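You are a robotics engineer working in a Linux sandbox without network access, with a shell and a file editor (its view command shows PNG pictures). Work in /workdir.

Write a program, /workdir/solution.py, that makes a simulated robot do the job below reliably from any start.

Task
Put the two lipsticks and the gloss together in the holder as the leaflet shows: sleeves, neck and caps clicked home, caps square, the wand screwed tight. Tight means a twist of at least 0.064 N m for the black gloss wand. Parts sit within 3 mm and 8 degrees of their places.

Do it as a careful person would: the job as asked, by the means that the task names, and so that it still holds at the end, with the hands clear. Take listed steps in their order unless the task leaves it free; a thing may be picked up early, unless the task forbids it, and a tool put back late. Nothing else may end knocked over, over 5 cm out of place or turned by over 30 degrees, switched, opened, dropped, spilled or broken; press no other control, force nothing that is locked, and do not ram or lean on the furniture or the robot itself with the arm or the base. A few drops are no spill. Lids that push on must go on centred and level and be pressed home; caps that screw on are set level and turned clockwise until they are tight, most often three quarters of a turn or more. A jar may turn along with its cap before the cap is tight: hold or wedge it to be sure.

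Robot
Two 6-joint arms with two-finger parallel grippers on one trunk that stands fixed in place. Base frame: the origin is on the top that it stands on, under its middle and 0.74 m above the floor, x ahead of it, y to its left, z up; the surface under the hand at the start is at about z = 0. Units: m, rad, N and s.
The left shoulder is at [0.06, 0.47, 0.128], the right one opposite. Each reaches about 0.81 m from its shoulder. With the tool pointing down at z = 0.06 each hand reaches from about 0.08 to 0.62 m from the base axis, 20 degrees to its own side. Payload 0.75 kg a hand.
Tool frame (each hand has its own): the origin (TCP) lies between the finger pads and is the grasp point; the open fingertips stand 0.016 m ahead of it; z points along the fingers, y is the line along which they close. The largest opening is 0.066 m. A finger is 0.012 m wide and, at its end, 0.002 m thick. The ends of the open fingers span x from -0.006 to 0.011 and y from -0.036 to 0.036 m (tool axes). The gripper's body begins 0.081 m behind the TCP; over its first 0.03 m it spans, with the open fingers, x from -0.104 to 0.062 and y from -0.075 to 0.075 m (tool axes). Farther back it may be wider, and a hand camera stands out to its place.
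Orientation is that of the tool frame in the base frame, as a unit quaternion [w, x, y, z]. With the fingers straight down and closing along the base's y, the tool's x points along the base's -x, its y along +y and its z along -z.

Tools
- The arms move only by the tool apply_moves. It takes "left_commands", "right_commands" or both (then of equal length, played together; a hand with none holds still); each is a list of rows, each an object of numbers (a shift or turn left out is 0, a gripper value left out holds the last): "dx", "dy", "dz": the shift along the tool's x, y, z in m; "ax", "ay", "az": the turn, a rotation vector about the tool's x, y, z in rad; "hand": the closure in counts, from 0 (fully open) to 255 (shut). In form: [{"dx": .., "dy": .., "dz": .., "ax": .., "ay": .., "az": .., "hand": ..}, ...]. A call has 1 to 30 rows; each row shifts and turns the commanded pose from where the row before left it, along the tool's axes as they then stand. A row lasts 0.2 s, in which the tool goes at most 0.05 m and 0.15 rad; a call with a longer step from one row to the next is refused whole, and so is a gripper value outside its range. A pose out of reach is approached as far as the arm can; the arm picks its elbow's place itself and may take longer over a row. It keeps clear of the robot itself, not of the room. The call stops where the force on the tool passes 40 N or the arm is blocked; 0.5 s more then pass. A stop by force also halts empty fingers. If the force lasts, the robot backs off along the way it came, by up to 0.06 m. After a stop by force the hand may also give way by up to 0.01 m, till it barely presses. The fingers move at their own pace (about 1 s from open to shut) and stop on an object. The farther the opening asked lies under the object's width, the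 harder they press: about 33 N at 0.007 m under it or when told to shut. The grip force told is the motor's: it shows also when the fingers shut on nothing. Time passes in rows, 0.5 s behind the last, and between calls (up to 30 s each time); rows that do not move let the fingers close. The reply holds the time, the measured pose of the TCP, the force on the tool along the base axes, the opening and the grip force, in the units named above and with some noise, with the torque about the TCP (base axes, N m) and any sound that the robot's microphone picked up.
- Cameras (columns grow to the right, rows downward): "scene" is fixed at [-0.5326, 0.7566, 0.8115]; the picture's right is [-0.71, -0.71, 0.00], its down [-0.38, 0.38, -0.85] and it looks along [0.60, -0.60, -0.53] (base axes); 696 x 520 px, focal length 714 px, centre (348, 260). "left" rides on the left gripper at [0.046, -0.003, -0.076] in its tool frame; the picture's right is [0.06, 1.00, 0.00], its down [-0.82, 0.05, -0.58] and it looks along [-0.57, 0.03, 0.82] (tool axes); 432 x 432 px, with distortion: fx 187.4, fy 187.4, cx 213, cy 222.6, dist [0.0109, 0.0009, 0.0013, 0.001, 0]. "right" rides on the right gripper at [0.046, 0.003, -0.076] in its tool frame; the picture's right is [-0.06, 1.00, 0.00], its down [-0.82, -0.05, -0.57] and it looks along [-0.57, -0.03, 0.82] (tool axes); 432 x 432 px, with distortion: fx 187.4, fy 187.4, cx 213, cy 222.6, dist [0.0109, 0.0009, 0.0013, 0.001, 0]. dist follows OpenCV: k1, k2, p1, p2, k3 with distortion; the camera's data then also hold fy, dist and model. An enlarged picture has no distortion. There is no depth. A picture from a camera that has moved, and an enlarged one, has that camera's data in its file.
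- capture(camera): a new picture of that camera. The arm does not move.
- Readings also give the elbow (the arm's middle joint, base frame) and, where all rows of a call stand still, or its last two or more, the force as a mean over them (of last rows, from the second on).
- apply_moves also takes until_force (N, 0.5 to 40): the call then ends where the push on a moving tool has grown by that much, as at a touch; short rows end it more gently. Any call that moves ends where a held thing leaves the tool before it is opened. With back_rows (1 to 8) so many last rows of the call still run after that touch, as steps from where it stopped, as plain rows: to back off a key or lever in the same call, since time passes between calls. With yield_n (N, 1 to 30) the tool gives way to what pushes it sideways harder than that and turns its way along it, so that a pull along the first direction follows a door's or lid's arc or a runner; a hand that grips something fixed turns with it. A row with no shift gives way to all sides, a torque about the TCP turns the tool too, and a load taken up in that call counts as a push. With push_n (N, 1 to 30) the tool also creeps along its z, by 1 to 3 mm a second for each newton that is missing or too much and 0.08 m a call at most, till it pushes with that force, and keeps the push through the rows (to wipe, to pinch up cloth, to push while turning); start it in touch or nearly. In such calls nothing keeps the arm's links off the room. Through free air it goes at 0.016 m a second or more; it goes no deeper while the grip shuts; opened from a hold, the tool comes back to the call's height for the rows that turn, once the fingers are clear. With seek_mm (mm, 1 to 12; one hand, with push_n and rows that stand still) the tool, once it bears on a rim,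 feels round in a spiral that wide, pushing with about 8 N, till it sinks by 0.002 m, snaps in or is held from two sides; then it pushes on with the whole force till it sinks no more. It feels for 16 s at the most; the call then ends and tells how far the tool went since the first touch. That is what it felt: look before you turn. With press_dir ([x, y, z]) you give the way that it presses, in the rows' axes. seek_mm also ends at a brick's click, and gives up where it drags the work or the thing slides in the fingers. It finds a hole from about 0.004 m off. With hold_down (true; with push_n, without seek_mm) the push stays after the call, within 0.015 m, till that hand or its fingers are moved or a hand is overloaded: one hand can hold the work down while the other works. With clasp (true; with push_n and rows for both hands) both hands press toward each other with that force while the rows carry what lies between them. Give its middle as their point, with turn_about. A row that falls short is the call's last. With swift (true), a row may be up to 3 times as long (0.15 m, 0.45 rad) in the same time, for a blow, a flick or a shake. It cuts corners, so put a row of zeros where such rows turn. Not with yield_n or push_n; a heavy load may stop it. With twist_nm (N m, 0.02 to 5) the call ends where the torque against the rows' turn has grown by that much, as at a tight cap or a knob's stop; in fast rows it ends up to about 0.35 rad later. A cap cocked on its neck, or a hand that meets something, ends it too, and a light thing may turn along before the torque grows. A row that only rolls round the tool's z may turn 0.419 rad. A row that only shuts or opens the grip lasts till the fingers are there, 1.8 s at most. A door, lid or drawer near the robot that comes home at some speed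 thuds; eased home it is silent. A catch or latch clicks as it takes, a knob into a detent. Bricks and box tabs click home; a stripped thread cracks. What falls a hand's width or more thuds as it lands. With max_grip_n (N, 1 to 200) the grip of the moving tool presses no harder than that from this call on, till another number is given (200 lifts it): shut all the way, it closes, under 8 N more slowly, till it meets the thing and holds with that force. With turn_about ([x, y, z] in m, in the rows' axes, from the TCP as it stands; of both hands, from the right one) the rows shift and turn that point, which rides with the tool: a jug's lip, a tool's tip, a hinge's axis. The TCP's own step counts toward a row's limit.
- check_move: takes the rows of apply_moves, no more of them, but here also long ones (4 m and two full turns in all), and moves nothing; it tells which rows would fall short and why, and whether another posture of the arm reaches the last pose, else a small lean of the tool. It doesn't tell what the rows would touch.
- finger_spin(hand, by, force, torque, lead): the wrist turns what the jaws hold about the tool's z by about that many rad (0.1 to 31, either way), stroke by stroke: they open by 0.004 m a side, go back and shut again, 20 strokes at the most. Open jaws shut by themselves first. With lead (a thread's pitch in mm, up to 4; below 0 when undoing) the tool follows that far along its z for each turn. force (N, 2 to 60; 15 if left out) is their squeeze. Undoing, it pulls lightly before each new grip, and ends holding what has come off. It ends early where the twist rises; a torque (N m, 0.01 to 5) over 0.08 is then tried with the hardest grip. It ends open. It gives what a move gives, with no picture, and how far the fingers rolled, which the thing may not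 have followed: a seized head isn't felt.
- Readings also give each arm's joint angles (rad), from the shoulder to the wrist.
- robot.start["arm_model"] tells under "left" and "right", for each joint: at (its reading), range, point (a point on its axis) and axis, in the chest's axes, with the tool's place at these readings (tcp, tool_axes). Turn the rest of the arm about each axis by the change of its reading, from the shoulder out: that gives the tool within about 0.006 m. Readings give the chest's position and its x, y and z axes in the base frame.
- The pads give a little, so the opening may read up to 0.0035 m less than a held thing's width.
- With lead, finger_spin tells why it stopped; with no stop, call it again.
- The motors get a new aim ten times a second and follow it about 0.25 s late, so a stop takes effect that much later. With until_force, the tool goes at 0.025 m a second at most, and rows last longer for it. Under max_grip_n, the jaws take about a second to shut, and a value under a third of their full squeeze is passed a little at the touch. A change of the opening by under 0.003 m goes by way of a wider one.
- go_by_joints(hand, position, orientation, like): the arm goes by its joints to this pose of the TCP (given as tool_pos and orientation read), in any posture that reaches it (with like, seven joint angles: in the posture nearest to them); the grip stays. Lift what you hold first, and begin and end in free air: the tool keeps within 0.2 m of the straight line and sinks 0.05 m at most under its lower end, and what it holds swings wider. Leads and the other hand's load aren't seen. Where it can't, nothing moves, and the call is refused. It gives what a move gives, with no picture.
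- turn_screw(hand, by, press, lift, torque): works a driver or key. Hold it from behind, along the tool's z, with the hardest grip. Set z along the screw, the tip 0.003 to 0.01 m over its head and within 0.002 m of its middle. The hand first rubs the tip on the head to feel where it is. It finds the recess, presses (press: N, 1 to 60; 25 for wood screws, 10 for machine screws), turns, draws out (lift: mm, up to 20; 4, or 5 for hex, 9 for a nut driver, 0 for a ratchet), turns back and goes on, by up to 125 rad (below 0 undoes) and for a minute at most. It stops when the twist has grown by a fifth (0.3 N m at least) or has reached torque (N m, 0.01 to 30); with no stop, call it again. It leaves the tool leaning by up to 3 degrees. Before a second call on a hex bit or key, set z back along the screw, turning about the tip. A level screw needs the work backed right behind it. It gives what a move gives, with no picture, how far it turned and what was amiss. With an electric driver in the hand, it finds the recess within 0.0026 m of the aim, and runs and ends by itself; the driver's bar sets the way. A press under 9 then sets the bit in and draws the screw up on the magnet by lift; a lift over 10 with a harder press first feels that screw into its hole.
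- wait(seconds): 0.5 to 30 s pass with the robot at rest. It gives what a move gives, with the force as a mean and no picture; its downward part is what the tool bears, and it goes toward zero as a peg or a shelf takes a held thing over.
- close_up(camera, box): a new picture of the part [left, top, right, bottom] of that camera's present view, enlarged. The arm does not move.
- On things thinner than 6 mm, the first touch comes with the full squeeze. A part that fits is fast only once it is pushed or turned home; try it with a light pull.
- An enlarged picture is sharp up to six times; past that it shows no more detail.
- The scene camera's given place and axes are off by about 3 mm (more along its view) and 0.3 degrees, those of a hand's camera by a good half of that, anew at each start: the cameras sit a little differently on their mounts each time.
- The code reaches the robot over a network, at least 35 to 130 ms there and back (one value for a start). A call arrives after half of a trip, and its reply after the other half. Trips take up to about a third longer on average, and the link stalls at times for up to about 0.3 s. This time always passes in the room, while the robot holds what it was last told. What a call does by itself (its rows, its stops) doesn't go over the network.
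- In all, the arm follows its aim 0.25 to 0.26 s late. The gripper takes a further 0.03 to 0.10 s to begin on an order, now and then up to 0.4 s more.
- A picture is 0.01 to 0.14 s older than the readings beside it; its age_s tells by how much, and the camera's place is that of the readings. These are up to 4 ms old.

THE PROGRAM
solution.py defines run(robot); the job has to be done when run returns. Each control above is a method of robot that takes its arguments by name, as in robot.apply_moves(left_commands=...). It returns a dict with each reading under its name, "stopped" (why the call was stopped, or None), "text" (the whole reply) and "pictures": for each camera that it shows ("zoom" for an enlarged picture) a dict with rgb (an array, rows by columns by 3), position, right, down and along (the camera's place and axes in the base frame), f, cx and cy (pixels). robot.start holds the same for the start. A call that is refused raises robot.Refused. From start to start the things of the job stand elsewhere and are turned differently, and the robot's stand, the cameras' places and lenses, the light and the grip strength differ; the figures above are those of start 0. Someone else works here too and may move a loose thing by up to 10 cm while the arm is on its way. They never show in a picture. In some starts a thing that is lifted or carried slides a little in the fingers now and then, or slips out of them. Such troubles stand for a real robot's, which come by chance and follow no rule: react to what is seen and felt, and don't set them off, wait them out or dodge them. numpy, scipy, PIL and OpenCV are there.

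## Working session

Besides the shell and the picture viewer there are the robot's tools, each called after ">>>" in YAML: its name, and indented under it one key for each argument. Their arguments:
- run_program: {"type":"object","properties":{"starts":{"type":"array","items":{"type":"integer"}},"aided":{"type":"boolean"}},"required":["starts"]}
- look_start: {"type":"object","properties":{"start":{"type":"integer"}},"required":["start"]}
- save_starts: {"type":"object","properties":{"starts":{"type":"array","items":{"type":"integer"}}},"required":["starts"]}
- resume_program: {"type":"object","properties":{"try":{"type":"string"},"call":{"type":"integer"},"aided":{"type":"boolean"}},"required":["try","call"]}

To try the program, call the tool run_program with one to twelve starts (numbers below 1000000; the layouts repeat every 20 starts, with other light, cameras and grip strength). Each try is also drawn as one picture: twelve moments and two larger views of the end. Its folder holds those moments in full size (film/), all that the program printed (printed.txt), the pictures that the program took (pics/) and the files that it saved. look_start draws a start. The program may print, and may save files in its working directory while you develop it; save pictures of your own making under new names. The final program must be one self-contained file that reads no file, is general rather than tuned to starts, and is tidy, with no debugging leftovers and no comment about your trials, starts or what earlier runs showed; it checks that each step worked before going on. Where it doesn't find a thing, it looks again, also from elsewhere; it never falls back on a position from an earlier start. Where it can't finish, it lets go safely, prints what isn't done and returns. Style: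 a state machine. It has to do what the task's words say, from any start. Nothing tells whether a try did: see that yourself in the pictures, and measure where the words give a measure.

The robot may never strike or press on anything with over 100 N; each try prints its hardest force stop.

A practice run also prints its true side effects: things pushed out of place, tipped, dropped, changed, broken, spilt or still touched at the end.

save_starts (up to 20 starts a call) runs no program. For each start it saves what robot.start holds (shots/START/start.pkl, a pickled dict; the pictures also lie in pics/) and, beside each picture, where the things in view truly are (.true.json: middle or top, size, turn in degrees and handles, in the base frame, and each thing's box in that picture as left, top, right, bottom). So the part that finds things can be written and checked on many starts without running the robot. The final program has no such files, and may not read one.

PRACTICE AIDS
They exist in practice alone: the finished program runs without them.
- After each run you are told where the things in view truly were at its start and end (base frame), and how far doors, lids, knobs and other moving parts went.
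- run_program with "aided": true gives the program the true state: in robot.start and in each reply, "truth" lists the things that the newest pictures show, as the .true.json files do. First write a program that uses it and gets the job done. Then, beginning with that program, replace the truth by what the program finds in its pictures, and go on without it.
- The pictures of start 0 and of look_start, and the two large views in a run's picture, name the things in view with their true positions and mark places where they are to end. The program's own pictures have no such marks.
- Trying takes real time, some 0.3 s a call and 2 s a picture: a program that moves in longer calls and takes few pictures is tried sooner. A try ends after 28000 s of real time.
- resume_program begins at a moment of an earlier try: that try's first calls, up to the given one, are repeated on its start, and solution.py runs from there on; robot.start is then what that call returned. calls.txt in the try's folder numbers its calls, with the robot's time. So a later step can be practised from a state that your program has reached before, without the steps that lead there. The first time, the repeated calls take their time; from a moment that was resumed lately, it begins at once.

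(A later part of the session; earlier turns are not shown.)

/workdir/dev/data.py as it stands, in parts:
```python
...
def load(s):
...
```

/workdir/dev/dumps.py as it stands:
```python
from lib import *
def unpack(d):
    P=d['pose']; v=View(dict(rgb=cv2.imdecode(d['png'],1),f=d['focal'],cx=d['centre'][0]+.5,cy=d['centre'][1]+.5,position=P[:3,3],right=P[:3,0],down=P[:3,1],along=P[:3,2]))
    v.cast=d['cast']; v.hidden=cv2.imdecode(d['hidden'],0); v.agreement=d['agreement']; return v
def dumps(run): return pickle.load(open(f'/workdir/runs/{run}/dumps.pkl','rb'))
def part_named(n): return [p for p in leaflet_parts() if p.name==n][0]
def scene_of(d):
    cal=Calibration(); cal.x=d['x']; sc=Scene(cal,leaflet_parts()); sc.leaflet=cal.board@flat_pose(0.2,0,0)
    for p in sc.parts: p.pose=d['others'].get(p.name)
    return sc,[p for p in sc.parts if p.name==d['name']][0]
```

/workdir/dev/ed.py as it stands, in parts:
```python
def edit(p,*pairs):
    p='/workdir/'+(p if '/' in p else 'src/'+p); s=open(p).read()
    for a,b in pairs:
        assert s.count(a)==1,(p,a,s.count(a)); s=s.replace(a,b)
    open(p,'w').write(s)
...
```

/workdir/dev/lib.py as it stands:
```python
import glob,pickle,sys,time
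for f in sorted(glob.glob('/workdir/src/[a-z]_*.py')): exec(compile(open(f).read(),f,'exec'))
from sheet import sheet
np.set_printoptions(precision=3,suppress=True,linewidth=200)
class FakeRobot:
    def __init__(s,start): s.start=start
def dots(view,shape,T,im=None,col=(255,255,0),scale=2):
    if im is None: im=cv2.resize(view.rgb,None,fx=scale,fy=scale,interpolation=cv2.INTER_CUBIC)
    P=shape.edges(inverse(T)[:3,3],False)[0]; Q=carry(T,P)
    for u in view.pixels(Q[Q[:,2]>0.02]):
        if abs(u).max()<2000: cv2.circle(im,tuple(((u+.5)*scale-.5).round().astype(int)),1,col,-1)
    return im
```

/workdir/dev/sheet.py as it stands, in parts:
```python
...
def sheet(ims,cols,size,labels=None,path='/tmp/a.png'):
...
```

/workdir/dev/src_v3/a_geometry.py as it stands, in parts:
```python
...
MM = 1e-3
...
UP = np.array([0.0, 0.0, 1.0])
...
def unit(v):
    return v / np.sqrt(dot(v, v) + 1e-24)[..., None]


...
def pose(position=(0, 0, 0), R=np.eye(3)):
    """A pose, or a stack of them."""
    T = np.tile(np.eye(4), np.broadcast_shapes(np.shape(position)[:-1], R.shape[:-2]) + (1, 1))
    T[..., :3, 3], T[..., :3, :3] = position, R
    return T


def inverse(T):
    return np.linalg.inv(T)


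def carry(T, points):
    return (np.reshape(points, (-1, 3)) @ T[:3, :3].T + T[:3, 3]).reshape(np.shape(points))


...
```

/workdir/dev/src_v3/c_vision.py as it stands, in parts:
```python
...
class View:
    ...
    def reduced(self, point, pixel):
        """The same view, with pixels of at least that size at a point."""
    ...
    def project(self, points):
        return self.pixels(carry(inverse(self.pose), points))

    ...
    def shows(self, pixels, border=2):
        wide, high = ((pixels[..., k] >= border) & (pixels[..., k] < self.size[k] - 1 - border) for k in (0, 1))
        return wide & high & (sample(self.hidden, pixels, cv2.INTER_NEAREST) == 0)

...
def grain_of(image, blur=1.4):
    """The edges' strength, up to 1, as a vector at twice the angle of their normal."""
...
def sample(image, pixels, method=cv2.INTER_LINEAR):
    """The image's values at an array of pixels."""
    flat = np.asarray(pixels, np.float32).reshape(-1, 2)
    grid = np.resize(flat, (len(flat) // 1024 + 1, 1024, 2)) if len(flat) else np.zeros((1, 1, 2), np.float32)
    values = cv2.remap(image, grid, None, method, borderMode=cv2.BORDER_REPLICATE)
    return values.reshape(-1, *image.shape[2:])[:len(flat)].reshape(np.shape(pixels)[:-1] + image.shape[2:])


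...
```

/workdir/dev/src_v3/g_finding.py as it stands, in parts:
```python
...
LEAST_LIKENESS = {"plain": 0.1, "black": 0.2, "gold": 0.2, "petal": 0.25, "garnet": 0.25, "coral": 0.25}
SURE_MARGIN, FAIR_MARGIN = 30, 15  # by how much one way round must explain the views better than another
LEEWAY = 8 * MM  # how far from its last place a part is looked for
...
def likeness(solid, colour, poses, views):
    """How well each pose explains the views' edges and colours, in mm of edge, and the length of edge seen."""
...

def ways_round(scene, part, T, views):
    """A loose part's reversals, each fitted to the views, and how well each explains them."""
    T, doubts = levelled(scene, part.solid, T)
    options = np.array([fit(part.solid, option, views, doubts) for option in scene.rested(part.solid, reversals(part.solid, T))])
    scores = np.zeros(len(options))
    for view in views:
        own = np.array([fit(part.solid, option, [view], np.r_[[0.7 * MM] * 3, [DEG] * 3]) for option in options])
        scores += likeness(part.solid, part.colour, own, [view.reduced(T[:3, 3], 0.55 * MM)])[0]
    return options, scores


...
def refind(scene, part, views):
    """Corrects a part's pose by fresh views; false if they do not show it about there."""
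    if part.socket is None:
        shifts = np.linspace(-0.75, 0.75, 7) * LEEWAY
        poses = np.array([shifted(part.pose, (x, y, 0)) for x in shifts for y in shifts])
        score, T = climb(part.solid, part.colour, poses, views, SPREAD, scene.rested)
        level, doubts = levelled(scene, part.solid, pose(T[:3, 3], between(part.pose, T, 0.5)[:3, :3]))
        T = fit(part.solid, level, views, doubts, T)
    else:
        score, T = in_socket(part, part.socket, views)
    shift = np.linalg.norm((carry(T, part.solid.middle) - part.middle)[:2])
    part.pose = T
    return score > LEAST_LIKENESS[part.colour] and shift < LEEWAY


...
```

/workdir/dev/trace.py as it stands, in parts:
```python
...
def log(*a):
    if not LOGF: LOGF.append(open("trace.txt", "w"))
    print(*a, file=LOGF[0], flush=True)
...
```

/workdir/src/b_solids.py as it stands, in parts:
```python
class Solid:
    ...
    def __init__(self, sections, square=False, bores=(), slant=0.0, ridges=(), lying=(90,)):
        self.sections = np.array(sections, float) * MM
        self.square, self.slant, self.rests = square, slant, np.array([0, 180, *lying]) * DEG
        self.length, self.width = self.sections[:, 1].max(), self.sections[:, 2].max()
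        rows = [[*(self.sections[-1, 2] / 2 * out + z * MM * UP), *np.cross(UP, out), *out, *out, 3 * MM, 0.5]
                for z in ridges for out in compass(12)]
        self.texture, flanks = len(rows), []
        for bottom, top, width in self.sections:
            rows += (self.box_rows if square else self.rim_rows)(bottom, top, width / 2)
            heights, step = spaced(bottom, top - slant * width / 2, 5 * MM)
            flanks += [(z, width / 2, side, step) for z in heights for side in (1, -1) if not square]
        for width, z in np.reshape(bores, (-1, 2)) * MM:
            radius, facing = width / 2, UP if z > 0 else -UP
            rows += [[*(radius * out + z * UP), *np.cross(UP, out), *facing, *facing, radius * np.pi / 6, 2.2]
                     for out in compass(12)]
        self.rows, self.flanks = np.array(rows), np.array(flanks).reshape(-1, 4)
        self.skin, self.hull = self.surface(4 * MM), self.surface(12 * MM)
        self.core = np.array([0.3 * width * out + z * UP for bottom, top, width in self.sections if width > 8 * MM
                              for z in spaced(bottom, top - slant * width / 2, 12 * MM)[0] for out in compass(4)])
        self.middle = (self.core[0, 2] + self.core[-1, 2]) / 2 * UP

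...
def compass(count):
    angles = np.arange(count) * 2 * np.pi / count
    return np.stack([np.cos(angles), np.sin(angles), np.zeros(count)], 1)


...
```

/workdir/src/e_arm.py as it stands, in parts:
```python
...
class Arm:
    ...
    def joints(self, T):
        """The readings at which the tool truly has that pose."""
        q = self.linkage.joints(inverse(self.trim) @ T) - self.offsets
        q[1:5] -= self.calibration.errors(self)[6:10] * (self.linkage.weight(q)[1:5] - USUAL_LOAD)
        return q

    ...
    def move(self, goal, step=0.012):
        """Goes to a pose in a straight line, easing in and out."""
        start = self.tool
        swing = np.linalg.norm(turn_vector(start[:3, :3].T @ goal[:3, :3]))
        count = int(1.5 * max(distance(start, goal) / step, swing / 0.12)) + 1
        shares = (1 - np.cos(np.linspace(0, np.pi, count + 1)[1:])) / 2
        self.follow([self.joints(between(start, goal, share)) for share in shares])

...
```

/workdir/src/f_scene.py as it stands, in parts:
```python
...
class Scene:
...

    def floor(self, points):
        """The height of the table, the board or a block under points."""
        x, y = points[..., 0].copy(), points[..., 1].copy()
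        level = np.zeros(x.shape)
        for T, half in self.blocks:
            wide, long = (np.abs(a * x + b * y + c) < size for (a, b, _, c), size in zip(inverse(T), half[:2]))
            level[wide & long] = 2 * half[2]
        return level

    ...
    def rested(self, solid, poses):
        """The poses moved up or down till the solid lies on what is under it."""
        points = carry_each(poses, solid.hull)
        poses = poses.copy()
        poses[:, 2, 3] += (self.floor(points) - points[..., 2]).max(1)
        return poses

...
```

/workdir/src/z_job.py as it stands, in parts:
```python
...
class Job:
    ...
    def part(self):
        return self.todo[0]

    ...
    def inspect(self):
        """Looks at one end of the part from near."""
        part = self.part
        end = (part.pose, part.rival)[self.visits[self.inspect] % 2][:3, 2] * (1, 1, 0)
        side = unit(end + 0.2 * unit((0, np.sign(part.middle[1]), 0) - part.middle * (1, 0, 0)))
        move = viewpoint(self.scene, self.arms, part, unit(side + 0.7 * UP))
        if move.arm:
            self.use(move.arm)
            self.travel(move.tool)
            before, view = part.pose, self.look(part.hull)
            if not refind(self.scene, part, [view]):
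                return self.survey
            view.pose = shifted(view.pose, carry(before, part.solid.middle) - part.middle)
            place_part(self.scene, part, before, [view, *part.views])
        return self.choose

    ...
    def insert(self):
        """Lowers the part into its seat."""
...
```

View /tmp/a.png

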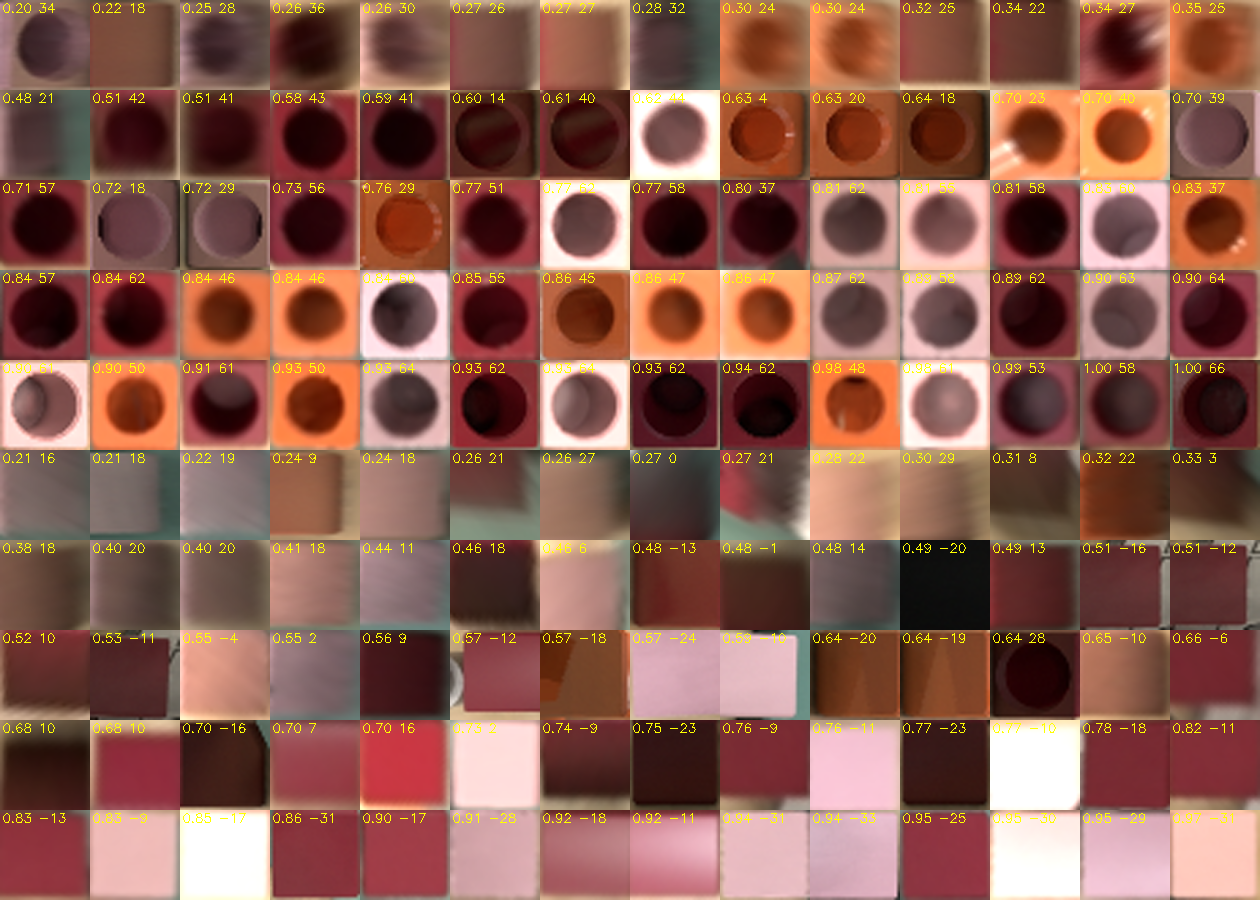

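```bash
cd /workdir/dev && cat > t35.py <<'E'
from dumps import *
rows=pickle.load(open('../data/faces.pkl','rb'))
diag=compass(8)[1::2,:2]
def contrast(f):
    L=np.log(cv2.GaussianBlur(f['face'],(0,0),1)+0.08)
    inner,outer=(sample(L,16+32*r*diag) for r in (0.35*f['w'],(0.707+f['w']/2)/2))
    st=outer-inner
    return np.sort(st@unit(st.mean(0)))
out=[]
for r in rows:
    for fs in r['f']:
        for k,f in enumerate(fs):
            if f['cos']>0.1 and f['shown'].mean()>.8: out.append((k==r['k'],f['cos'],*contrast(f)[:2],f['full']-f['base'],f['size']/MM,r,f))
for lo,hi in ((.1,.2),(.2,.3),(.3,.45),(.45,.65),(.65,1.1)):
    for t in (1,0):
        a=np.array([o[2:5] for o in out if o[0]==t and lo<=o[1]<hi])
        print(lo,t,len(a),*[np.percentile(a[:,j],[0,5,25,50,75,95,100]).round(2) for j in (0,1)])
ims=[];L=[]
for o in out:
    if o[1]>0.2 and (o[2]<0.06 if o[0] else o[2]>0.04): ims.append((o[-1]['face']*170).clip(0,255).astype(np.uint8)); L.append(f"{o[-2]['run'][-3:]}{o[-2]['name'][0]}{o[-2]['name'].split()[1][:3]} {int(o[0])} {o[1]:.1f} {o[2]:.2f}")
sheet(ims,8,150,L)
E
python3 t35.py
```

```text
0.1 1 5 [-0.24 -0.18  0.07  0.28  0.31  0.39  0.41] [0.04 0.11 0.39 0.4  0.47 0.47 0.47]
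0.1 0 44 [-0.2  -0.16 -0.07 -0.02  0.02  0.17  0.4 ] [-0.08 -0.05  0.01  0.09  0.2   0.42  0.65]
0.2 1 12 [0.   0.01 0.05 0.2  0.49 0.88 1.11] [0.02 0.02 0.34 0.51 0.66 1.21 1.66]
0.2 0 69 [-0.13 -0.1  -0.04  0.03  0.08  0.21  1.71] [-0.11 -0.05  0.02  0.08  0.33  0.76  1.87]
0.3 1 5 [0.03 0.04 0.05 0.36 0.67 0.68 0.68] [0.26 0.28 0.34 0.38 1.62 1.79 1.83]
0.3 0 58 [-0.12 -0.08 -0.01  0.02  0.09  0.19  0.27] [-0.08 -0.04  0.06  0.14  0.24  0.69  0.8 ]
0.45 1 13 [-0.26 -0.08  0.19  1.07  1.51  1.83  1.88] [0.25 0.28 0.36 1.41 1.73 2.18 2.26]
0.45 0 96 [-0.16 -0.11 -0.02  0.02  0.09  0.2   0.89] [-0.08 -0.04  0.01  0.08  0.16  0.46  1.21]
0.65 1 177 [-0.25  0.51  1.2   1.38  1.66  2.06  3.66] [-0.1   0.82  1.37  1.67  1.91  2.22  3.85]
0.65 0 168 [-0.1  -0.07 -0.01  0.    0.02  0.11  0.22] [-0.07 -0.01  0.01  0.02  0.05  0.23  1.38]
```

View /tmp/a.png

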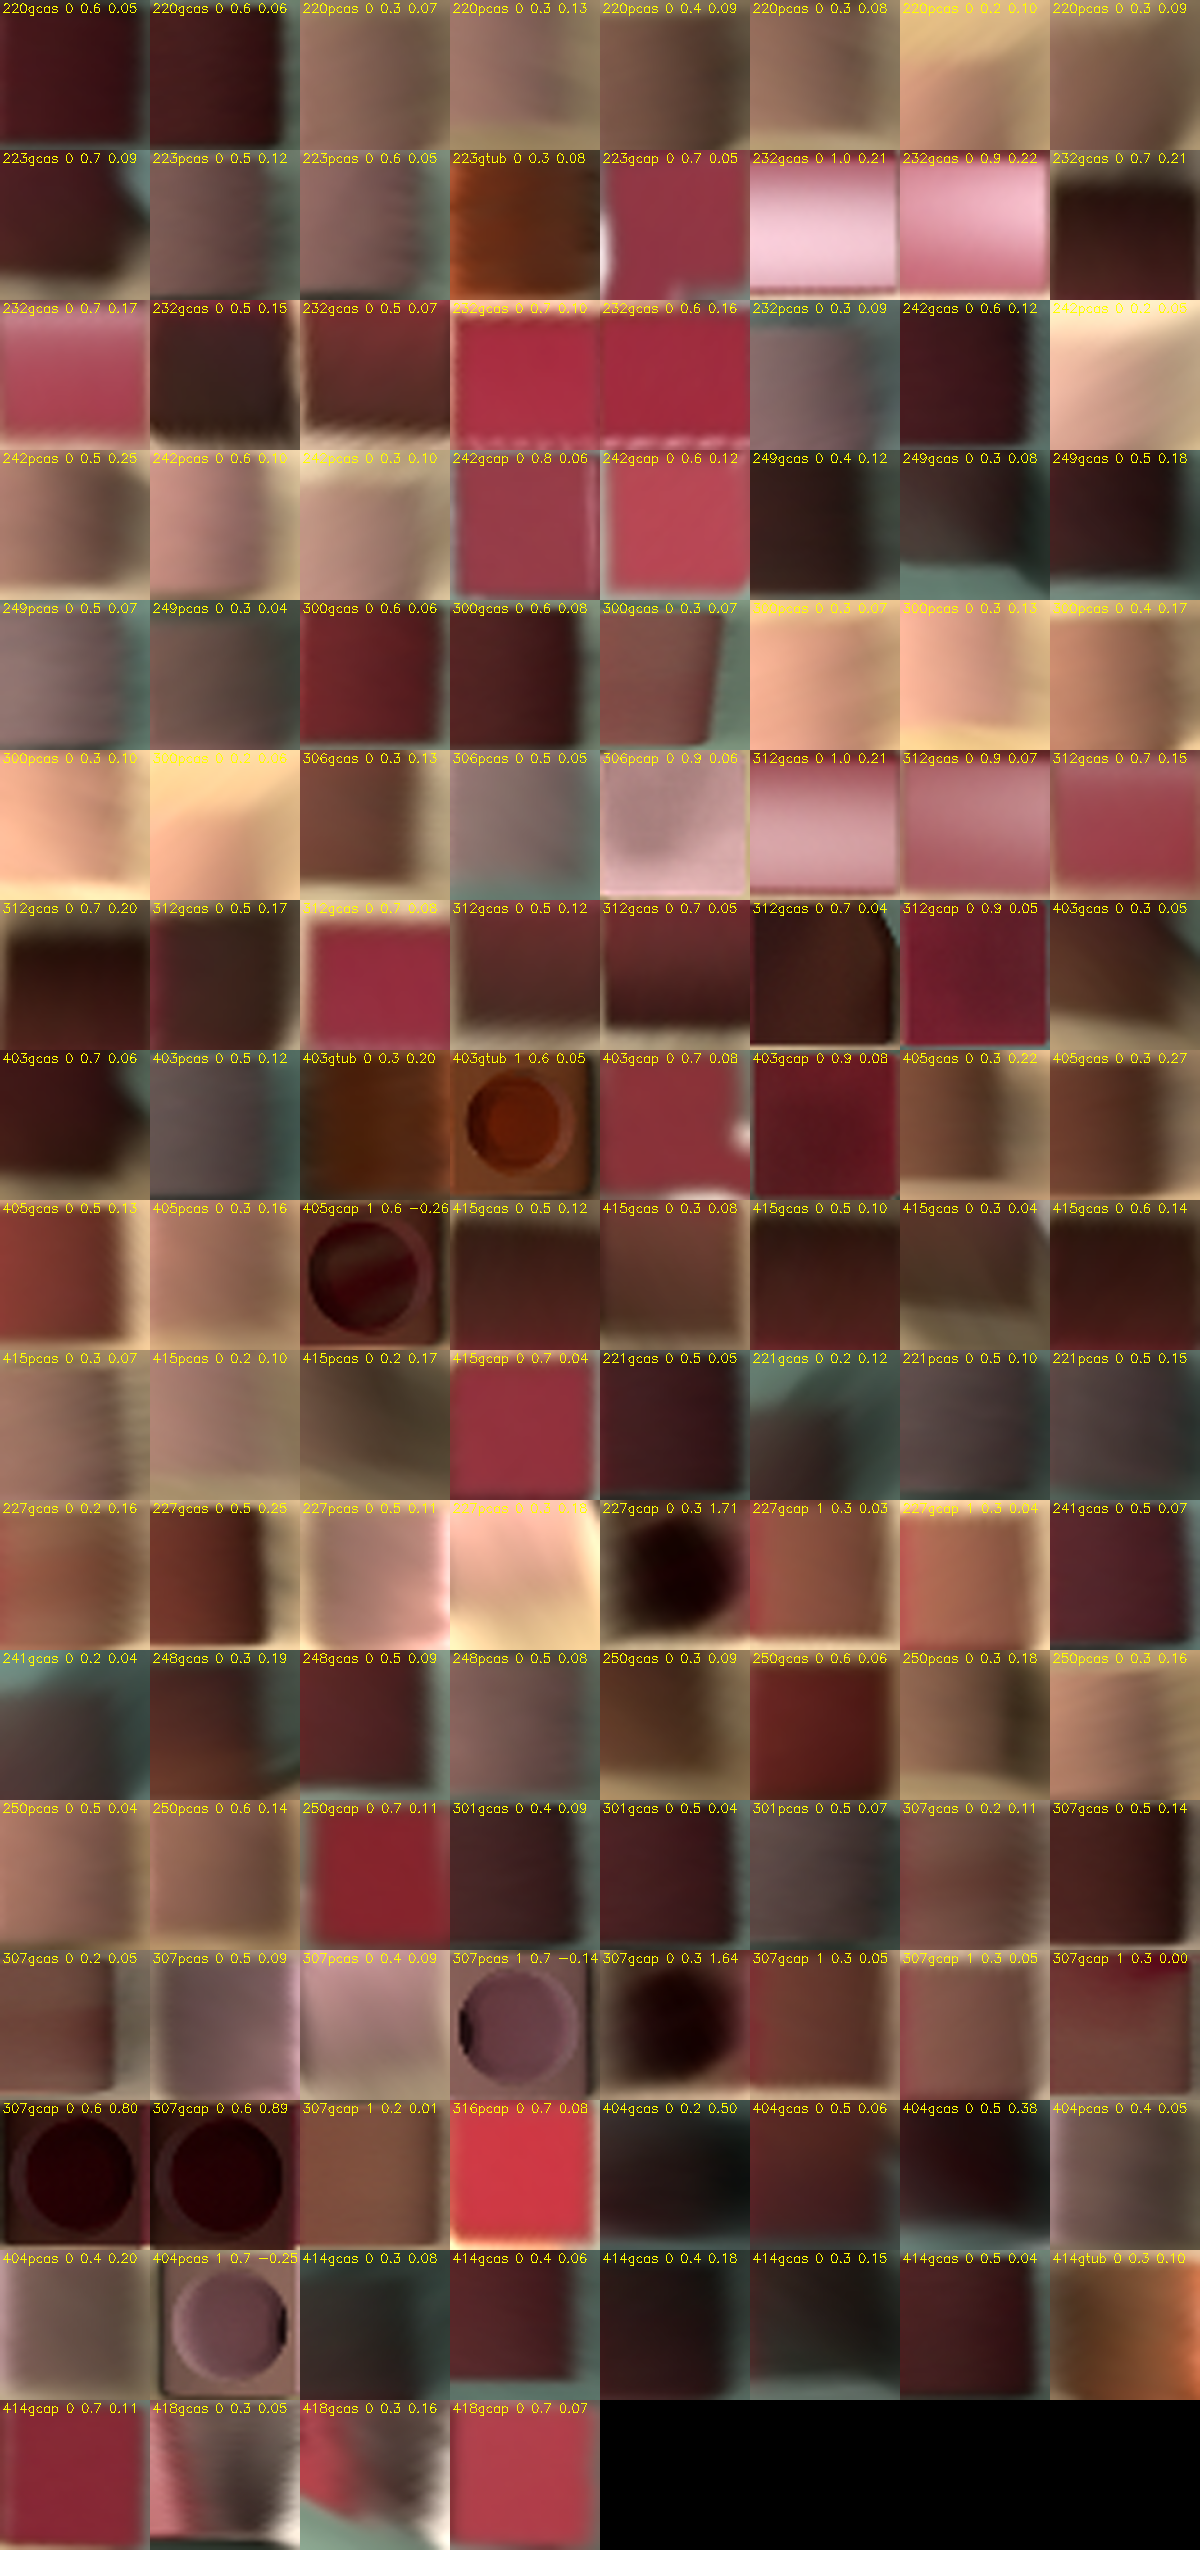

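```bash
cd /workdir/dev && cat > t36.py <<'E'
from dumps import *
rows=pickle.load(open('../data/faces.pkl','rb'))
for r in rows:
    if int(r['run'][-3:])%20==7 and r['name']=='garnet cap': r['k']=1-r['k']
ring=compass(16)[:,:2]; wave=2*ring[:,0]*ring[:,1]
def ringness(f):
    g=grain_of(f['face'],1.0)[...,1]
    return sample(g,16+16*f['w']*ring)@wave/(wave@wave)
out=[]
for r in rows:
    for fs in r['f']:
        for k,f in enumerate(fs):
            if f['cos']>0.1:
                f['ring']=ringness(f)
                if f['shown'].mean()>.8: out.append((k==r['k'],f['cos'],f['ring']))
for lo,hi in ((.1,.2),(.2,.3),(.3,.45),(.45,.65),(.65,1.1)):
    for t in (1,0):
        a=np.array([o[2] for o in out if o[0]==t and lo<=o[1]<hi])
        print(lo,t,len(a),np.percentile(a,[0,5,25,50,75,95,100]).round(2))
def score(f,gain): return f['base']+(gain*np.clip((f['cos']-0.1)/0.5,0,1)*f['shown'].mean()**4*np.clip(f['ring']/0.3-1,-1,1) if f['cos']>0.1 else 0)
for name,fn in (('old',lambda f:f['full']),('new40',lambda f:score(f,40)),('new60',lambda f:score(f,60))):
  for kind in ('survey','inspect','approach'):
    M=[]
    for r in rows:
        if r['kind']!=kind or not r['f']: continue
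        s=np.sum([[fn(f) for f in fs] for fs in r['f']],0); M.append((round(s[r['k']]-np.delete(s,r['k']).max()),r['tilt']>10))
    print(name,kind,'lying',sorted(m for m,l in M if l),'up',sorted(m for m,l in M if not l)[:8])
E
python3 t36.py
```

```text
0.1 1 5 [-0.01  0.03  0.17  0.4   0.44  0.52  0.54]
0.1 0 44 [-0.3  -0.17 -0.06  0.04  0.1   0.16  0.53]
0.2 1 10 [0.4  0.4  0.48 0.53 0.69 0.77 0.77]
0.2 0 71 [-0.23 -0.13 -0.01  0.04  0.09  0.24  0.45]
0.3 1 3 [0.54 0.55 0.59 0.64 0.64 0.65 0.65]
0.3 0 60 [-0.19 -0.09 -0.02  0.03  0.08  0.23  0.42]
0.45 1 15 [0.29 0.37 0.62 0.79 0.86 0.92 0.92]
0.45 0 94 [-0.22 -0.1  -0.02  0.02  0.05  0.15  0.3 ]
0.65 1 177 [0.41 0.75 0.86 0.91 0.94 0.97 0.99]
0.65 0 168 [-0.12 -0.04 -0.01  0.    0.01  0.08  0.46]
old survey lying [-50, -20, -17, -16, -14, -10, -6, -1, -1, 3, 7, 7, 13, 26, 29, 128, 255, 259, 260] up [13, 16, 17, 18, 21, 22, 25, 26]
old inspect lying [4, 8, 8, 13, 13, 14, 14, 16, 16, 17, 17, 19, 20, 20, 20, 25, 27, 37, 38, 46] up [24]
old approach lying [-18, 0, 0, 0, 0, 10, 15, 16, 20, 26, 28, 34, 41, 55, 64] up [24, 26, 26, 31, 31, 31, 31, 32]
new40 survey lying [6, 14, 14, 15, 15, 17, 18, 20, 24, 27, 33, 42, 45, 57, 59, 61, 153, 176, 179] up [38, 72, 74, 77, 78, 79, 79, 79]
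new40 inspect lying [0, 6, 8, 13, 14, 20, 20, 21, 22, 28, 30, 31, 37, 38, 38, 38, 39, 40, 40, 40] up [40]
new40 approach lying [0, 0, 0, 0, 4, 6, 6, 9, 10, 15, 16, 20, 37, 39, 40] up [13, 28, 29, 32, 32, 34, 36, 37]
new60 survey lying [9, 19, 21, 21, 22, 23, 25, 29, 29, 30, 49, 57, 62, 68, 89, 91, 230, 265, 268] up [58, 109, 112, 116, 118, 118, 118, 119]
new60 inspect lying [1, 8, 14, 19, 20, 21, 32, 33, 33, 42, 45, 46, 57, 57, 58, 58, 59, 60, 60, 60] up [60]
new60 approach lying [0, 0, 0, 0, 1, 8, 9, 10, 14, 15, 16, 20, 57, 59, 60] up [19, 42, 43, 48, 48, 51, 54, 57]
```

```bash
cd /workdir/dev && sed -i "s/for name,fn in (.*/for name,fn in (('only60',lambda f:score(f,60)-f['base']),):/" t36.py && python3 t36.py | tail -3; cd .. ; grep -h "margin" runs/03[5-8]*/trace.txt runs/042_start40*/trace.txt runs/042_start41[48]/trace.txt | grep -E "sleeve|bullet|neck" | grep -E "true tilt (90|105)" | cut -c1-130
```

```text
only60 survey lying [0, 1, 6, 6, 8, 21, 21, 22, 23, 24, 29, 49, 49, 49, 62, 68, 232, 243, 251] up [59, 109, 112, 116, 116, 117, 118, 119]
only60 inspect lying [0, 0, 1, 19, 21, 22, 34, 35, 37, 43, 45, 46, 58, 60, 60, 60, 60, 60, 60, 60] up [60]
only60 approach lying [-10, 0, 0, 0, 0, 0, 0, 0, 0, 8, 8, 14, 60, 60, 60] up [19, 42, 43, 48, 48, 51, 54, 60]
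     silver sleeve [ 143.4 -124.6    8. ] tilt 90 | true tilt 90 err [-0.1 -0.1  0. ] margin 34  
     silver sleeve [ 143.4 -125.3    8.2] tilt 90 | true tilt 90 err [-0.3 -0.1  0.2] margin 31  
     silver sleeve [ 143.5 -125.4    8.2] tilt 90 | true tilt 90 err [-0.4 -0.2  0.2] margin 21 rival 
     silver sleeve [ 143.5 -125.5    8.1] tilt 90 | true tilt 90 err [-0.4 -0.1  0.1] margin 27 rival 
     garnet bullet [439.9 -68.3   5.9] tilt 90 | true tilt 90 err [ 0.1 -0.5 -0.1] margin 41  
     silver sleeve [ 143.5 -123.7    8.1] tilt 90 | true tilt 90 err [-0.4 -0.2  0.1] margin 30  
     wiper neck [ 457.  -217.3    8.9] tilt 90 | true tilt 105 err [ 0.5 -0.8  0.9] margin 17 rival 
     wiper neck [ 458.2 -216.6    9. ] tilt 90 | true tilt 105 err [ 1.  -0.1  1. ] margin 13 rival 
     wiper neck [ 204.7 -115.2   17. ] tilt 90 | true tilt 105 err [-1.7 -0.2  1. ] margin 23 rival 
     silver sleeve [153.5 -59.6   8. ] tilt 90 | true tilt 90 err [-0.3 -0.4 -0. ] margin 26 rival 
     silver sleeve [153.5 -60.    8.1] tilt 90 | true tilt 90 err [-0.5 -0.5  0.1] margin 36  
     wiper neck [158.1  45.    9.7] tilt 110 | true tilt 105 err [0.2 0.3 1.7] margin 45  
     wiper neck [158.3  45.   10.7] tilt 112 | true tilt 105 err [0.1 0.2 2.7] <<< margin 48  
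     petal bullet [158.5 154.3   5.9] tilt 90 | true tilt 90 err [-0.1 -0.  -0.1] margin 1 rival 
     petal bullet [159.  153.8   5.7] tilt 90 | true tilt 90 err [-0.1 -0.6 -0.3] margin 2 rival 
```

```bash
cd /workdir && python3 - <<'E'
import sys; sys.path.insert(0,'dev')
from ed import *
edit('b_solids.py',
("""        for width, z in np.reshape(bores, (-1, 2)) * MM:
""","""        self.bores = np.reshape(bores, (-1, 2)) * MM
        for width, z in self.bores:
"""))
edit('g_finding.py',
('''def ways_round(scene, part, T, views):''','''def bore_showing(solid, T, view):
    """How plainly a view shows the bore in a square solid's end (up to 1), or a blank face there (down to -1)."""
    width, z = solid.bores[0]
    x, y = np.meshgrid(*[np.linspace(-0.5, 0.5, 33) * solid.width] * 2)
    face = view.project(carry(T, np.dstack([x, y, 0 * x + z])))
    squarely = unit(carry(inverse(T), view.pose[:3, 3]) - z * UP)[2] * np.sign(z - solid.length / 2)
    x, y, _ = compass(16).T
    slanting = sample(grain_of(sample(view.image, face), 1.0)[..., 1], 16 + 16 * width / solid.width * np.c_[x, y])
    ring = slanting @ (x * y) / 4
    return np.clip(2 * squarely - 0.2, 0, 1) * view.shows(face).mean() ** 4 * np.clip(ring / 0.3 - 1, -1, 1)


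def ways_round(scene, part, T, views):'''),
("""        scores += likeness(part.solid, part.colour, own, [view.reduced(T[:3, 3], 0.55 * MM)])[0]
""","""        if part.solid.square:
            scores += [2 * SURE_MARGIN * bore_showing(part.solid, option, view) for option in own]
        else:
            scores += likeness(part.solid, part.colour, own, [view.reduced(T[:3, 3], 0.55 * MM)])[0]
"""),
("""    return score > LEAST_LIKENESS[part.colour] and shift < LEEWAY
""","""    return score > LEAST_LIKENESS[part.colour] * (0.6 if shift < LEEWAY / 3 else 1) and shift < LEEWAY
"""))
edit('f_scene.py',
('''    def floor(self, points):
        """The height of the table, the board or a block under points."""''','''    def floor(self, points, inset=0.0):
        """The height of the table, the board or a block under points that lie at least so far inside its edge."""'''),
("< size for (a, b, _, c), size","< size - inset for (a, b, _, c), size"),
("poses[:, 2, 3] += (self.floor(points) - points[..., 2]).max(1)","poses[:, 2, 3] += (self.floor(points, 2.5 * MM) - points[..., 2]).max(1)"))
edit('z_job.py',
("""        if not refind(self.scene, part, [view]):
            return self.survey
        if part.socket""","""        if not refind(self.scene, part, [view]):
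            move.arm.failures.append(move.arm.joints(move.tool))
            return self.survey
        if part.socket"""))
E
grep -n -B3 -A22 "^\[8[0-9] .*approach petal case\|^\[8[0-9] .*choose petal" runs/042_start403/trace.txt | cut -c1-170 | head -50; grep -B16 -A8 "withdraw garnet bullet" runs/042_start405/trace.txt | cut -c1-170
```

```text
62-        move 4 [-1.9  1.1 -3. ] [ 0.1  0.2 -0.1]
63-     refind True score 0.57 shift [ 0.2 -0.1 -0.1] [299.3  50.2  29.9] tilt 0 | true tilt 0 err [ 0.3 -0.  -0.1] yaw err 2 true 0.0 agree [  0  92 100] [73 70  0]
64-[84 t150] advance garnet case
65:[84 t150] choose petal case
66-     pick right c0.4 pad [402.9  -9.6  26.5] hd 147 tilt -0 roll 0 op 34 cpu 1
67:[84 t150] approach petal case
68-        travel 34 [-0.  -1.3  0.2] [0.3 0.  0.2]
69-        travel 18 [-1.7  0.2  5. ] [ 0.4 -0.5 -0.1]
70-     refind True score 0.64 shift [ 0.3 -0.7 -0.2] [403.2 -10.3  20.3] tilt 0 | true tilt 0 err [-0.1 -1.   0.3] yaw err 1 true -33.0 agree [30  0 97]
71-     this way by 44
72-[91 t166] grasp petal case
73-        settle 1 [0.  0.4 1.2] [ 0.2 -0.3 -0. ]
74-        settle 1 [ 0.4  0.1 -1.9] [-0.1  0.2  0.1]
75-        move 5 [2.7 1.4 5.7] [ 0.2 -0.2 -0.1]
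76-     width 33.9
77-[94 t170] withdraw petal case
78-        move 3 [ 0.5  0.6 -4.1] [-0.3  0.3 -0. ]
79-[97 t173] choose petal case
80-     pick right c0.4 pad [403.2 -10.3  26.3] hd -32 tilt 0 roll 0 op 34 cpu 1
81-[97 t173] approach petal case
82-        travel 37 [-0.5 -4.6 -3.1] [-0.7  0.5 -0.3]
83-     refind True score 0.66 shift [-0.3  0.3  0.2] [402.9 -10.   20.5] tilt 0 | true tilt 0 err [-0.4 -0.6  0.5] yaw err 1 true -33.0 agree [ 30   0 100]
84-     this way by 52
85-[101 t184] grasp petal case
86-        settle 1 [0.2 0.1 2.2] [ 0.  -0.1  0. ]
87-        settle 1 [0.3 0.9 0.9] [ 0.2 -0.3  0.1]
88-        move 6 [0.2 1.5 0.5] [ 0.4 -0.1 -0.1]
89-        settle 1 [ 0.2  0.4 -1. ] [-0.  -0.2  0.1]
        move 4 [-1.1 -0.3  0.4] [-0.  0.  0.]
     refind True score 0.35 shift [-0.  -0.3  0.3] [294.9 -11.7  48.3] tilt 0 | true tilt 0 err [ 0.1 -0.2  0.3] agree [ 0 89 93] [75 86  0]
[185 t259] advance silver sleeve
[185 t259] choose garnet bullet
     pick left c0.0 pad [349.6 -26.9  34.2] hd -63 tilt 10 roll 0 op 24 cpu 1
[185 t259] approach garnet bullet
        travel 14 [ 0.6  1.  -0.2] [-0.1  0.1  0.1]
     refind True score 0.58 shift [ 0.4 -0.3 -0.7] [350.  -27.2  26.1] tilt 0 | true tilt 0 err [ 0.1 -0.6  0.1] agree [ 0 75 80]
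     this way by 3
[188 t264] grasp garnet bullet
        settle 1 [ 0.  -0.3  1.1] [-0.1 -0.2  0.1]
        move 7 [-1.2 -0.3  0.7] [-0.1  0.1  0. ]
        settle 1 [-0.5  0.1 -1.4] [ 0.1 -0.   0.1]
        settle 1 [-0.9 -0.2 -1.3] [0.  0.1 0. ]
        settle 1 [ 0.3 -2.1  2.7] [-0.3 -0.   0. ]
     width 23.6
[193 t270] withdraw garnet bullet
        move 4 [-1.2 -0.5 -2.6] [-0.1  0.1  0. ]
[196 t273] choose garnet bullet
     pick right c0.0 pad [350.  -27.2  33.6] hd 53 tilt 10 roll -0 op 24 cpu 1
[196 t273] approach garnet bullet
        travel 21 [ 1.5 -0.6  1.4] [ 0.6  0.2 -0.1]
        travel 23 [0.9 0.8 3.5] [ 0.3 -0.4  0.2]
     refind True score 0.47 shift [ 0.1  1.1 -0.2] [350.1 -26.1  25.9] tilt 0 | true tilt 0 err [ 0.2  0.6 -0.1] agree [ 0 80 94]
     this way by 18
```

```bash
cd /workdir && grep -h -B32 -A24 "lift_off petal cap" runs/042_start404/trace.txt | cut -c1-170; grep -h -B22 -A26 "lift_off garnet cap" runs/042_start418/trace.txt | cut -c1-170
```

```text
        move 4 [-0.2  0.2  4.1] [-0.3 -0.1  0.1]
     refind True score 0.66 shift [ 0.  -0.3  0.1] [287.7  -1.7  67.6] tilt 0 | true tilt 0 err [ 0.1 -0.4 -0.4] yaw err 2 true -1.0 agree [ 0 66 31] [84 53  0]
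[321 t417] advance garnet cap
[321 t417] choose petal cap
     pick right c0.0 pad [352.9 -17.5  48.5] hd 65 tilt -0 roll -0 op 34 cpu 1
[321 t417] approach petal cap
        travel 30 [-0.7 -0.6  0. ] [ 0.2 -0.1  0.2]
        travel 21 [-2.1  0.5  2.1] [ 0.3 -0.3  0.2]
     refind True score 0.77 shift [ 0.6 -0.1 -0.3] [353.6 -17.7  33.7] tilt 0 | true tilt 0 err [-0.1 -0.7 -0.3] yaw err 1 true -25.0 agree [ 5 55 49]
     this way by 35
[327 t432] grasp petal cap
        settle 1 [-0.1  0.2 -1.8] [-0.4  0.1 -0.1]
        settle 1 [ 0.1  0.5 -1.8] [-0.1  0.   0.3]
        move 6 [-0.1  0.2  0.3] [-0.2  0.1  0.2]
        move 3 [-0.6 -1.1 -1.2] [-0. -0. -0.]
     width 21.2
[332 t438] bring petal cap
        travel 17 [-2.  -1.2  0.9] [ 0.1 -0.1  0.1]
     to right c0.0 pad [287.1 -59.1  80.7] hd 0 tilt 1 roll 0 op 30 | hold d[-0.7 -0.3 -1.6] r[ 0.   0.8 -0.1]
     held [287.6 -60.7 127.9] tilt 1 | true tilt 0 err [ 0.6 -0.3 -1.1] yaw err 1 true 0.0
[336 t442] insert petal cap
        move 2 [ 0.   0.9 -0.5] [ 0.2 -0.1  0.4]
        settle 1 [-0.5 -0.5 -2. ] [-0.2  0.  -0. ]
        settle 1 [-0.6 -0.8 -1.5] [-0.3  0.  -0.2]
        settle 1 [0.5 1.1 1. ] [ 0.2 -0.2 -0.1]
         level 46.5 [ 0.5  1.3 47.8] [3.8, 6.0, 4.8]
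         level 42.0 [ 0.4  0.8 43.8] [1.7, 2.4, 5.0]
         level 37.5 [ 0.6  1.2 38.8] [1.4, 2.5, 4.9]
         level 33.0 [ 0.8  1.8 34.4] [1.3, 3.5, 5.2]
         level 28.5 [ 1.3  2.4 30.3] [1.7, 2.0, 4.9]
         level 24.0 [ 1.4  2.4 29.9] [0.8, 2.6, 4.9]
     seek -1 17 s [ 2.5  3.9 27.5] ["right joints allow a turn about the tool's z of: [1.92, -4.014]", 'the right tool went since the first touch: [-0.0002, 0.0, -0.0006]
[347 t468] lift_off petal cap
        move 4 [-4.6 -2.5 -6.6] [-0.8  0.8  0.6]
[349 t471] bring petal cap
        travel 3 [-0.6  0.8 -9.1] [-0.9  0.6  0.2]
     to right c0.1 pad [286.8 -59.2  81.7] hd 0 tilt 3 roll 0 op 30 | hold d[ 1.4 -0.1  1. ] r[ 0.2  2.4 -0. ]
     held [286.7 -58.9 115.5] tilt 3 | true tilt 4 err [ 0.8 -0.5 -0.5] yaw err 1 true 0.0
[353 t472] insert petal cap
        move 1 [-2.2  1.3 -2.9] [-0.3  0.7  0.1]
        settle 1 [-0.4 -0.1 -1.9] [-0.4 -0.   0.3]
        settle 1 [-1.4  0.3 -1.6] [-0.2  0.2  0. ]
        settle 1 [-1.   0.3 -0.1] [-0.1  0.1  0. ]
         level 46.5 [ 0.   1.8 49.1] [3.4, 7.0, 4.6]
         level 42.0 [ 0.3  1.5 41.7] [-1.8, -4.7, 1.2]
         level 37.5 [ 0.5  1.6 38.2] [3.4, 5.5, 4.3]
         level 33.0 [ 0.5  1.8 35.1] [4.7, 8.4, 3.9]
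         level 28.5 [ 0.6  2.2 28.5] [-0.8, -0.8, 3.2]
         level 24.0 [ 0.1  1.1 23.9] [3.5, 5.5, 1.7]
         level 19.5 [ 0.2  1.2 20.4] [4.4, 8.3, 3.6]
         level 15.0 [ 0.4  1.6 15.7] [2.1, 2.6, 5.6]
         level 10.5 [-0.1  0.8 11. ] [0.4, 2.0, 6.0]
         level 6.0 [0.2 1.4 5.5] [0.1, -1.0, 2.6]
         level 1.5 [0.1 1.7 2.9] [1.2, 1.6, 5.1]
         level -3.0 [ 0.4  1.1 -1.9] [1.7, 5.9, 7.7]
[369 t485] press petal cap
   #370 apply_moves stopped: None heard: snap
     this way by 37
[269 t381] grasp garnet cap
        settle 1 [ 0.2 -0.1  0.8] [-0.1 -0.  -0.2]
        move 7 [ 0.5  1.1 -0.1] [0.1 0.1 0.2]
        settle 1 [-0.3  0.2  0.3] [ 0.1 -0.1 -0.3]
        move 3 [-0.6  0.1 -1.1] [0.1 0.  0.2]
     width 21.5
[274 t388] bring garnet cap
        travel 19 [-0.6 -1.3  1.3] [ 0.  0. -0.]
     to right c0.6 pad [288.1  44.1  82.3] hd 180 tilt -12 roll -0 op 30 | hold d[-1.7 -0.  -0.4] r[-0.1 -2.  -0. ]
     held [286.4  41.9 126.3] tilt 2 | true tilt 1 err [-0.5 -0.4  0.3] yaw err -0 true 0.0
[278 t392] insert garnet cap
        move 2 [-0.6  0.9 -0.7] [-0.1  0.1  0.1]
        settle 1 [-0.7  0.2 -0.4] [0.2 0.  0.1]
        settle 1 [-0.4 -0.6 -0.4] [ 0.1 -0.  -0.1]
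         level 46.5 [-0.4 -1.  43. ] [-7.0, -18.4, -4.3]
         level 42.0 [ 0.6  1.2 43.6] [7.4, 19.8, 3.3]
         level 37.5 [ 0.6  2.1 40.5] [8.6, 25.2, 4.3]
         level 33.0 [-0.   1.9 35.4] [8.6, 25.4, 4.0]
         level 28.5 [-0.   2.  31.2] [8.8, 25.2, 3.4]
         level 24.0 [ 0.4  2.7 30.5] [8.6, 23.0, 7.1]
     seek -1 18 s [ 2.5  6.  28.9] ["right joints allow a turn about the tool's z of: [4.887, -1.047]", 'the right tool went since the first touch: [-0.0002, 0.0001, -0.0
[288 t418] lift_off garnet cap
        move 4 [ -2.9   0.1 -27.9] [-2.2  1.3 -0.6]
[290 t421] bring garnet cap
        travel 5 [-3.8  1.  -3.2] [-0.4  0.6  0.1]
     to right c0.6 pad [288.1  44.2  81.3] hd 180 tilt -14 roll -0 op 30 | hold d[-1.4  0.  -1.3] r[ 0.  -2.2 -0. ]
     held [283.4  45.2 123.3] tilt 3 | true tilt 3 err [ 0.5 -0.2  0.3] yaw err -0 true 0.0
[294 t422] insert garnet cap
        move 2 [-2.3  1.4  0.4] [0.3 0.1 0.2]
        settle 1 [-1.2  0.3 -1.7] [0.1 0.1 0.2]
        settle 1 [-0.6  0.7 -0.1] [-0.2  0.2  0.1]
        settle 1 [-0.5 -0.1  1.7] [ 0.3 -0.  -0.1]
         level 46.5 [-0.4 -0.1 45. ] [-1.0, -6.5, 0.3]
         level 42.0 [-0.   0.7 40.8] [1.4, 6.1, 5.4]
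         level 37.5 [-0.2 -0.7 39.3] [8.8, 23.6, 3.9]
         level 33.0 [-1.2 -1.8 32.4] [-4.0, -9.5, -1.0]
         level 28.5 [-0.9 -1.4 30.6] [-1.7, -6.1, 2.5]
         level 24.0 [-0.4  1.7 29.8] [3.8, 13.6, 15.2]
   #305 apply_moves stopped: stopped in row 5 (right hand): it sank and bears again, or is held from two sides; the commanded pose is now the measured one heard: snap
     seek -1 10 s [ 0.3  1.8 -0.2] ["right joints allow a turn about the tool's z of: [4.887, -1.047]", 'the right tool went since the first touch: [-0.0004, 0.0006, -0.0
[305 t442] press garnet cap
[305 t442] check garnet cap
        move 5 [-0.5  1.1 -2.7] [ 0.1  0.1 -0. ]
     refind True score 0.61 shift [0.2 0.2 0.4] [288.1  44.5  67.9] tilt 0 | true tilt 0 err [ 0.3  0.1 -0.1] yaw err -2 true 0.0 agree [ 0 96 89] [80 92  0]
[311 t446] advance garnet cap
[311 t446] choose petal cap
     pick left c0.0 pad [263.8 183.8  48.3] hd -38 tilt 0 roll 0 op 34 cpu 1
[311 t446] approach petal cap
```

```bash
cd /workdir && python3 - <<'E'
import pickle
for run,a in (('042_start418',287),('042_start404',346)):
    C=pickle.load(open(f'runs/{run}/calls.pkl','rb'))['calls']
    for k in range(a-1,a+3):
        n,kw,r=C[k]; print(k+1,n,{a:b for a,b in kw.items() if 'commands' not in a},r.get('right_tool_pos'),r.get('right_ft_force'),r.get('stopped'))
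    print([l for l in C[a][2]['text'].split('\n') if not l.startswith(('left_','right_','chest','truth'))])
E
grep -h -B1 " seek " runs/03[5-8]*/trace.txt runs/042*/trace.txt | grep -c "seek"; for f in runs/03[58]*/trace.txt runs/042*/trace.txt; do awk '/\] insert/{p=$4" "$5} /level/{l=$0} / seek /{sub(/\[".*/,""); sub(/^ +/,"",l); sub(/\] \[.*/,"]",l); print p, l, $0}' $f; done | awk '{$1=$1};1'
```

```text
287 apply_moves {} [0.2793, 0.0544, 0.1233] [8.6, 23.0, 7.1] None
288 apply_moves {'push_n': 12, 'seek_mm': 3, 'press_dir': [-0.20872336735576696, 0.013288116626946482, 0.9778844419849302]} [0.2794, 0.0547, 0.1215] [0.4, -4.7, 14.9] None
289 apply_moves {} [0.2793, 0.0548, 0.1215] [-0.9, -3.8, 14.6] None
290 apply_moves {} [0.2766, 0.053, 0.1227] [-6.9, -21.6, -5.5] None
['time_s: 418.4', "right joints allow a turn about the tool's z of: [4.887, -1.047]", 'the right tool went since the first touch: [-0.0002, 0.0001, -0.0018]']
346 apply_moves {} [0.2906, -0.0581, 0.1241] [0.8, 2.6, 4.9] None
347 apply_moves {'push_n': 12, 'seek_mm': 3, 'press_dir': [0.013949148498904836, -0.005624396225612858, 0.9998868873143867]} [0.2908, -0.0579, 0.1217] [2.9, 0.4, 13.0] None
348 apply_moves {} [0.2907, -0.0579, 0.1217] [3.7, 2.6, 12.4] None
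349 apply_moves {} [0.2849, -0.0622, 0.1456] [-5.5, -9.5, -5.0] None
['time_s: 468.5', "right joints allow a turn about the tool's z of: [1.92, -4.014]", 'the right tool went since the first touch: [-0.0002, 0.0, -0.0006]']
26
garnet case level 0.8 [0.5 0.1 9.6] seek -1 5 s [ 0.7 0.2 -1. ]
gloss tube level 4.6 [ 1.6 1.8 10.9] seek -1 5 s [ 1.2 2. -0. ]
gloss tube level 1.5 [1.4 0.8 8.1] seek -1 5 s [ 1.4 1.1 -2.8]
garnet case level 1.5 [0.3 1.5 9.9] seek -1 5 s [-0.6 0.8 -0.8]
gloss tube level 1.5 [ 0.4 0.9 10.1] seek -1 5 s [-0.2 1.6 -0.8]
wiper neck level 1.5 [-2.4 1.3 7.4] seek -1 17 s [-2.8 0.1 1.1]
wiper neck level 1.5 [2.3 3.5 8.8] seek -1 6 s [ 0.9 -0.4 4.6]
garnet cap level 37.5 [ 1.8 2.7 44.3] seek -1 17 s [ 2.5 4.9 43.7]
garnet cap level 37.5 [ 1.8 2.9 45.2] seek -1 17 s [ 2.4 3.7 44.3]
petal case level 1.5 [1.1 2.5 9.8] seek -1 12 s [-0.8 0.5 -1.9]
petal cap level 24.0 [ 0.6 -1.6 31.8] seek -1 6 s [ 1.4 -2. 1.4]
petal case level 1.5 [0.5 1.3 9.4] seek -1 2 s [ 0.3 1.1 -0.5]
garnet case level 1.5 [ 1.6 -4.7 10.2] seek -1 8 s [ 0.6 -0.5 -1.4]
petal case level 1.5 [-0.1 -1. 8. ] seek -1 17 s [ 0.1 -0.1 -0.7]
gloss tube level 1.5 [ 1. 0.9 10. ] seek -1 2 s [ 0.6 0.8 -0.5]
petal bullet level 10.5 [-0.2 -2.4 18.1] seek -1 11 s [ 1.7 -1.2 3.3]
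petal cap level 24.0 [-0.1 -1.1 30. ] seek -1 4 s [ 0. -0. -0.8]
wiper neck level 1.5 [ 0.4 -2.9 7.5] seek -1 6 s [ 3.6 -9.9 -0.6]
petal cap level 24.0 [ 1.4 2.4 29.9] seek -1 17 s [ 2.5 3.9 27.5]
garnet case level 1.5 [ 0.7 -0.5 10.2] seek -1 5 s [ 0.2 -0.4 -0.6]
petal case level 1.5 [ 0.3 -0.8 10.2] seek -1 2 s [ 0.2 -0.6 -0.2]
garnet cap level 19.5 [ 0.8 -2. 28.5] seek -1 3 s [ 0.5 -0.6 -0.3]
petal cap level 19.5 [ 0.7 1.8 25.2] seek -1 3 s [ 0.7 0.6 -2.2]
gloss tube level 1.5 [0.2 1.1 8. ] seek -1 2 s [ 1.3 1.6 -2.3]
garnet cap level 24.0 [ 0.4 2.7 30.5] seek -1 18 s [ 2.5 6. 28.9]
garnet cap level 24.0 [-0.4 1.7 29.8] seek -1 10 s [ 0.3 1.8 -0.2]
```

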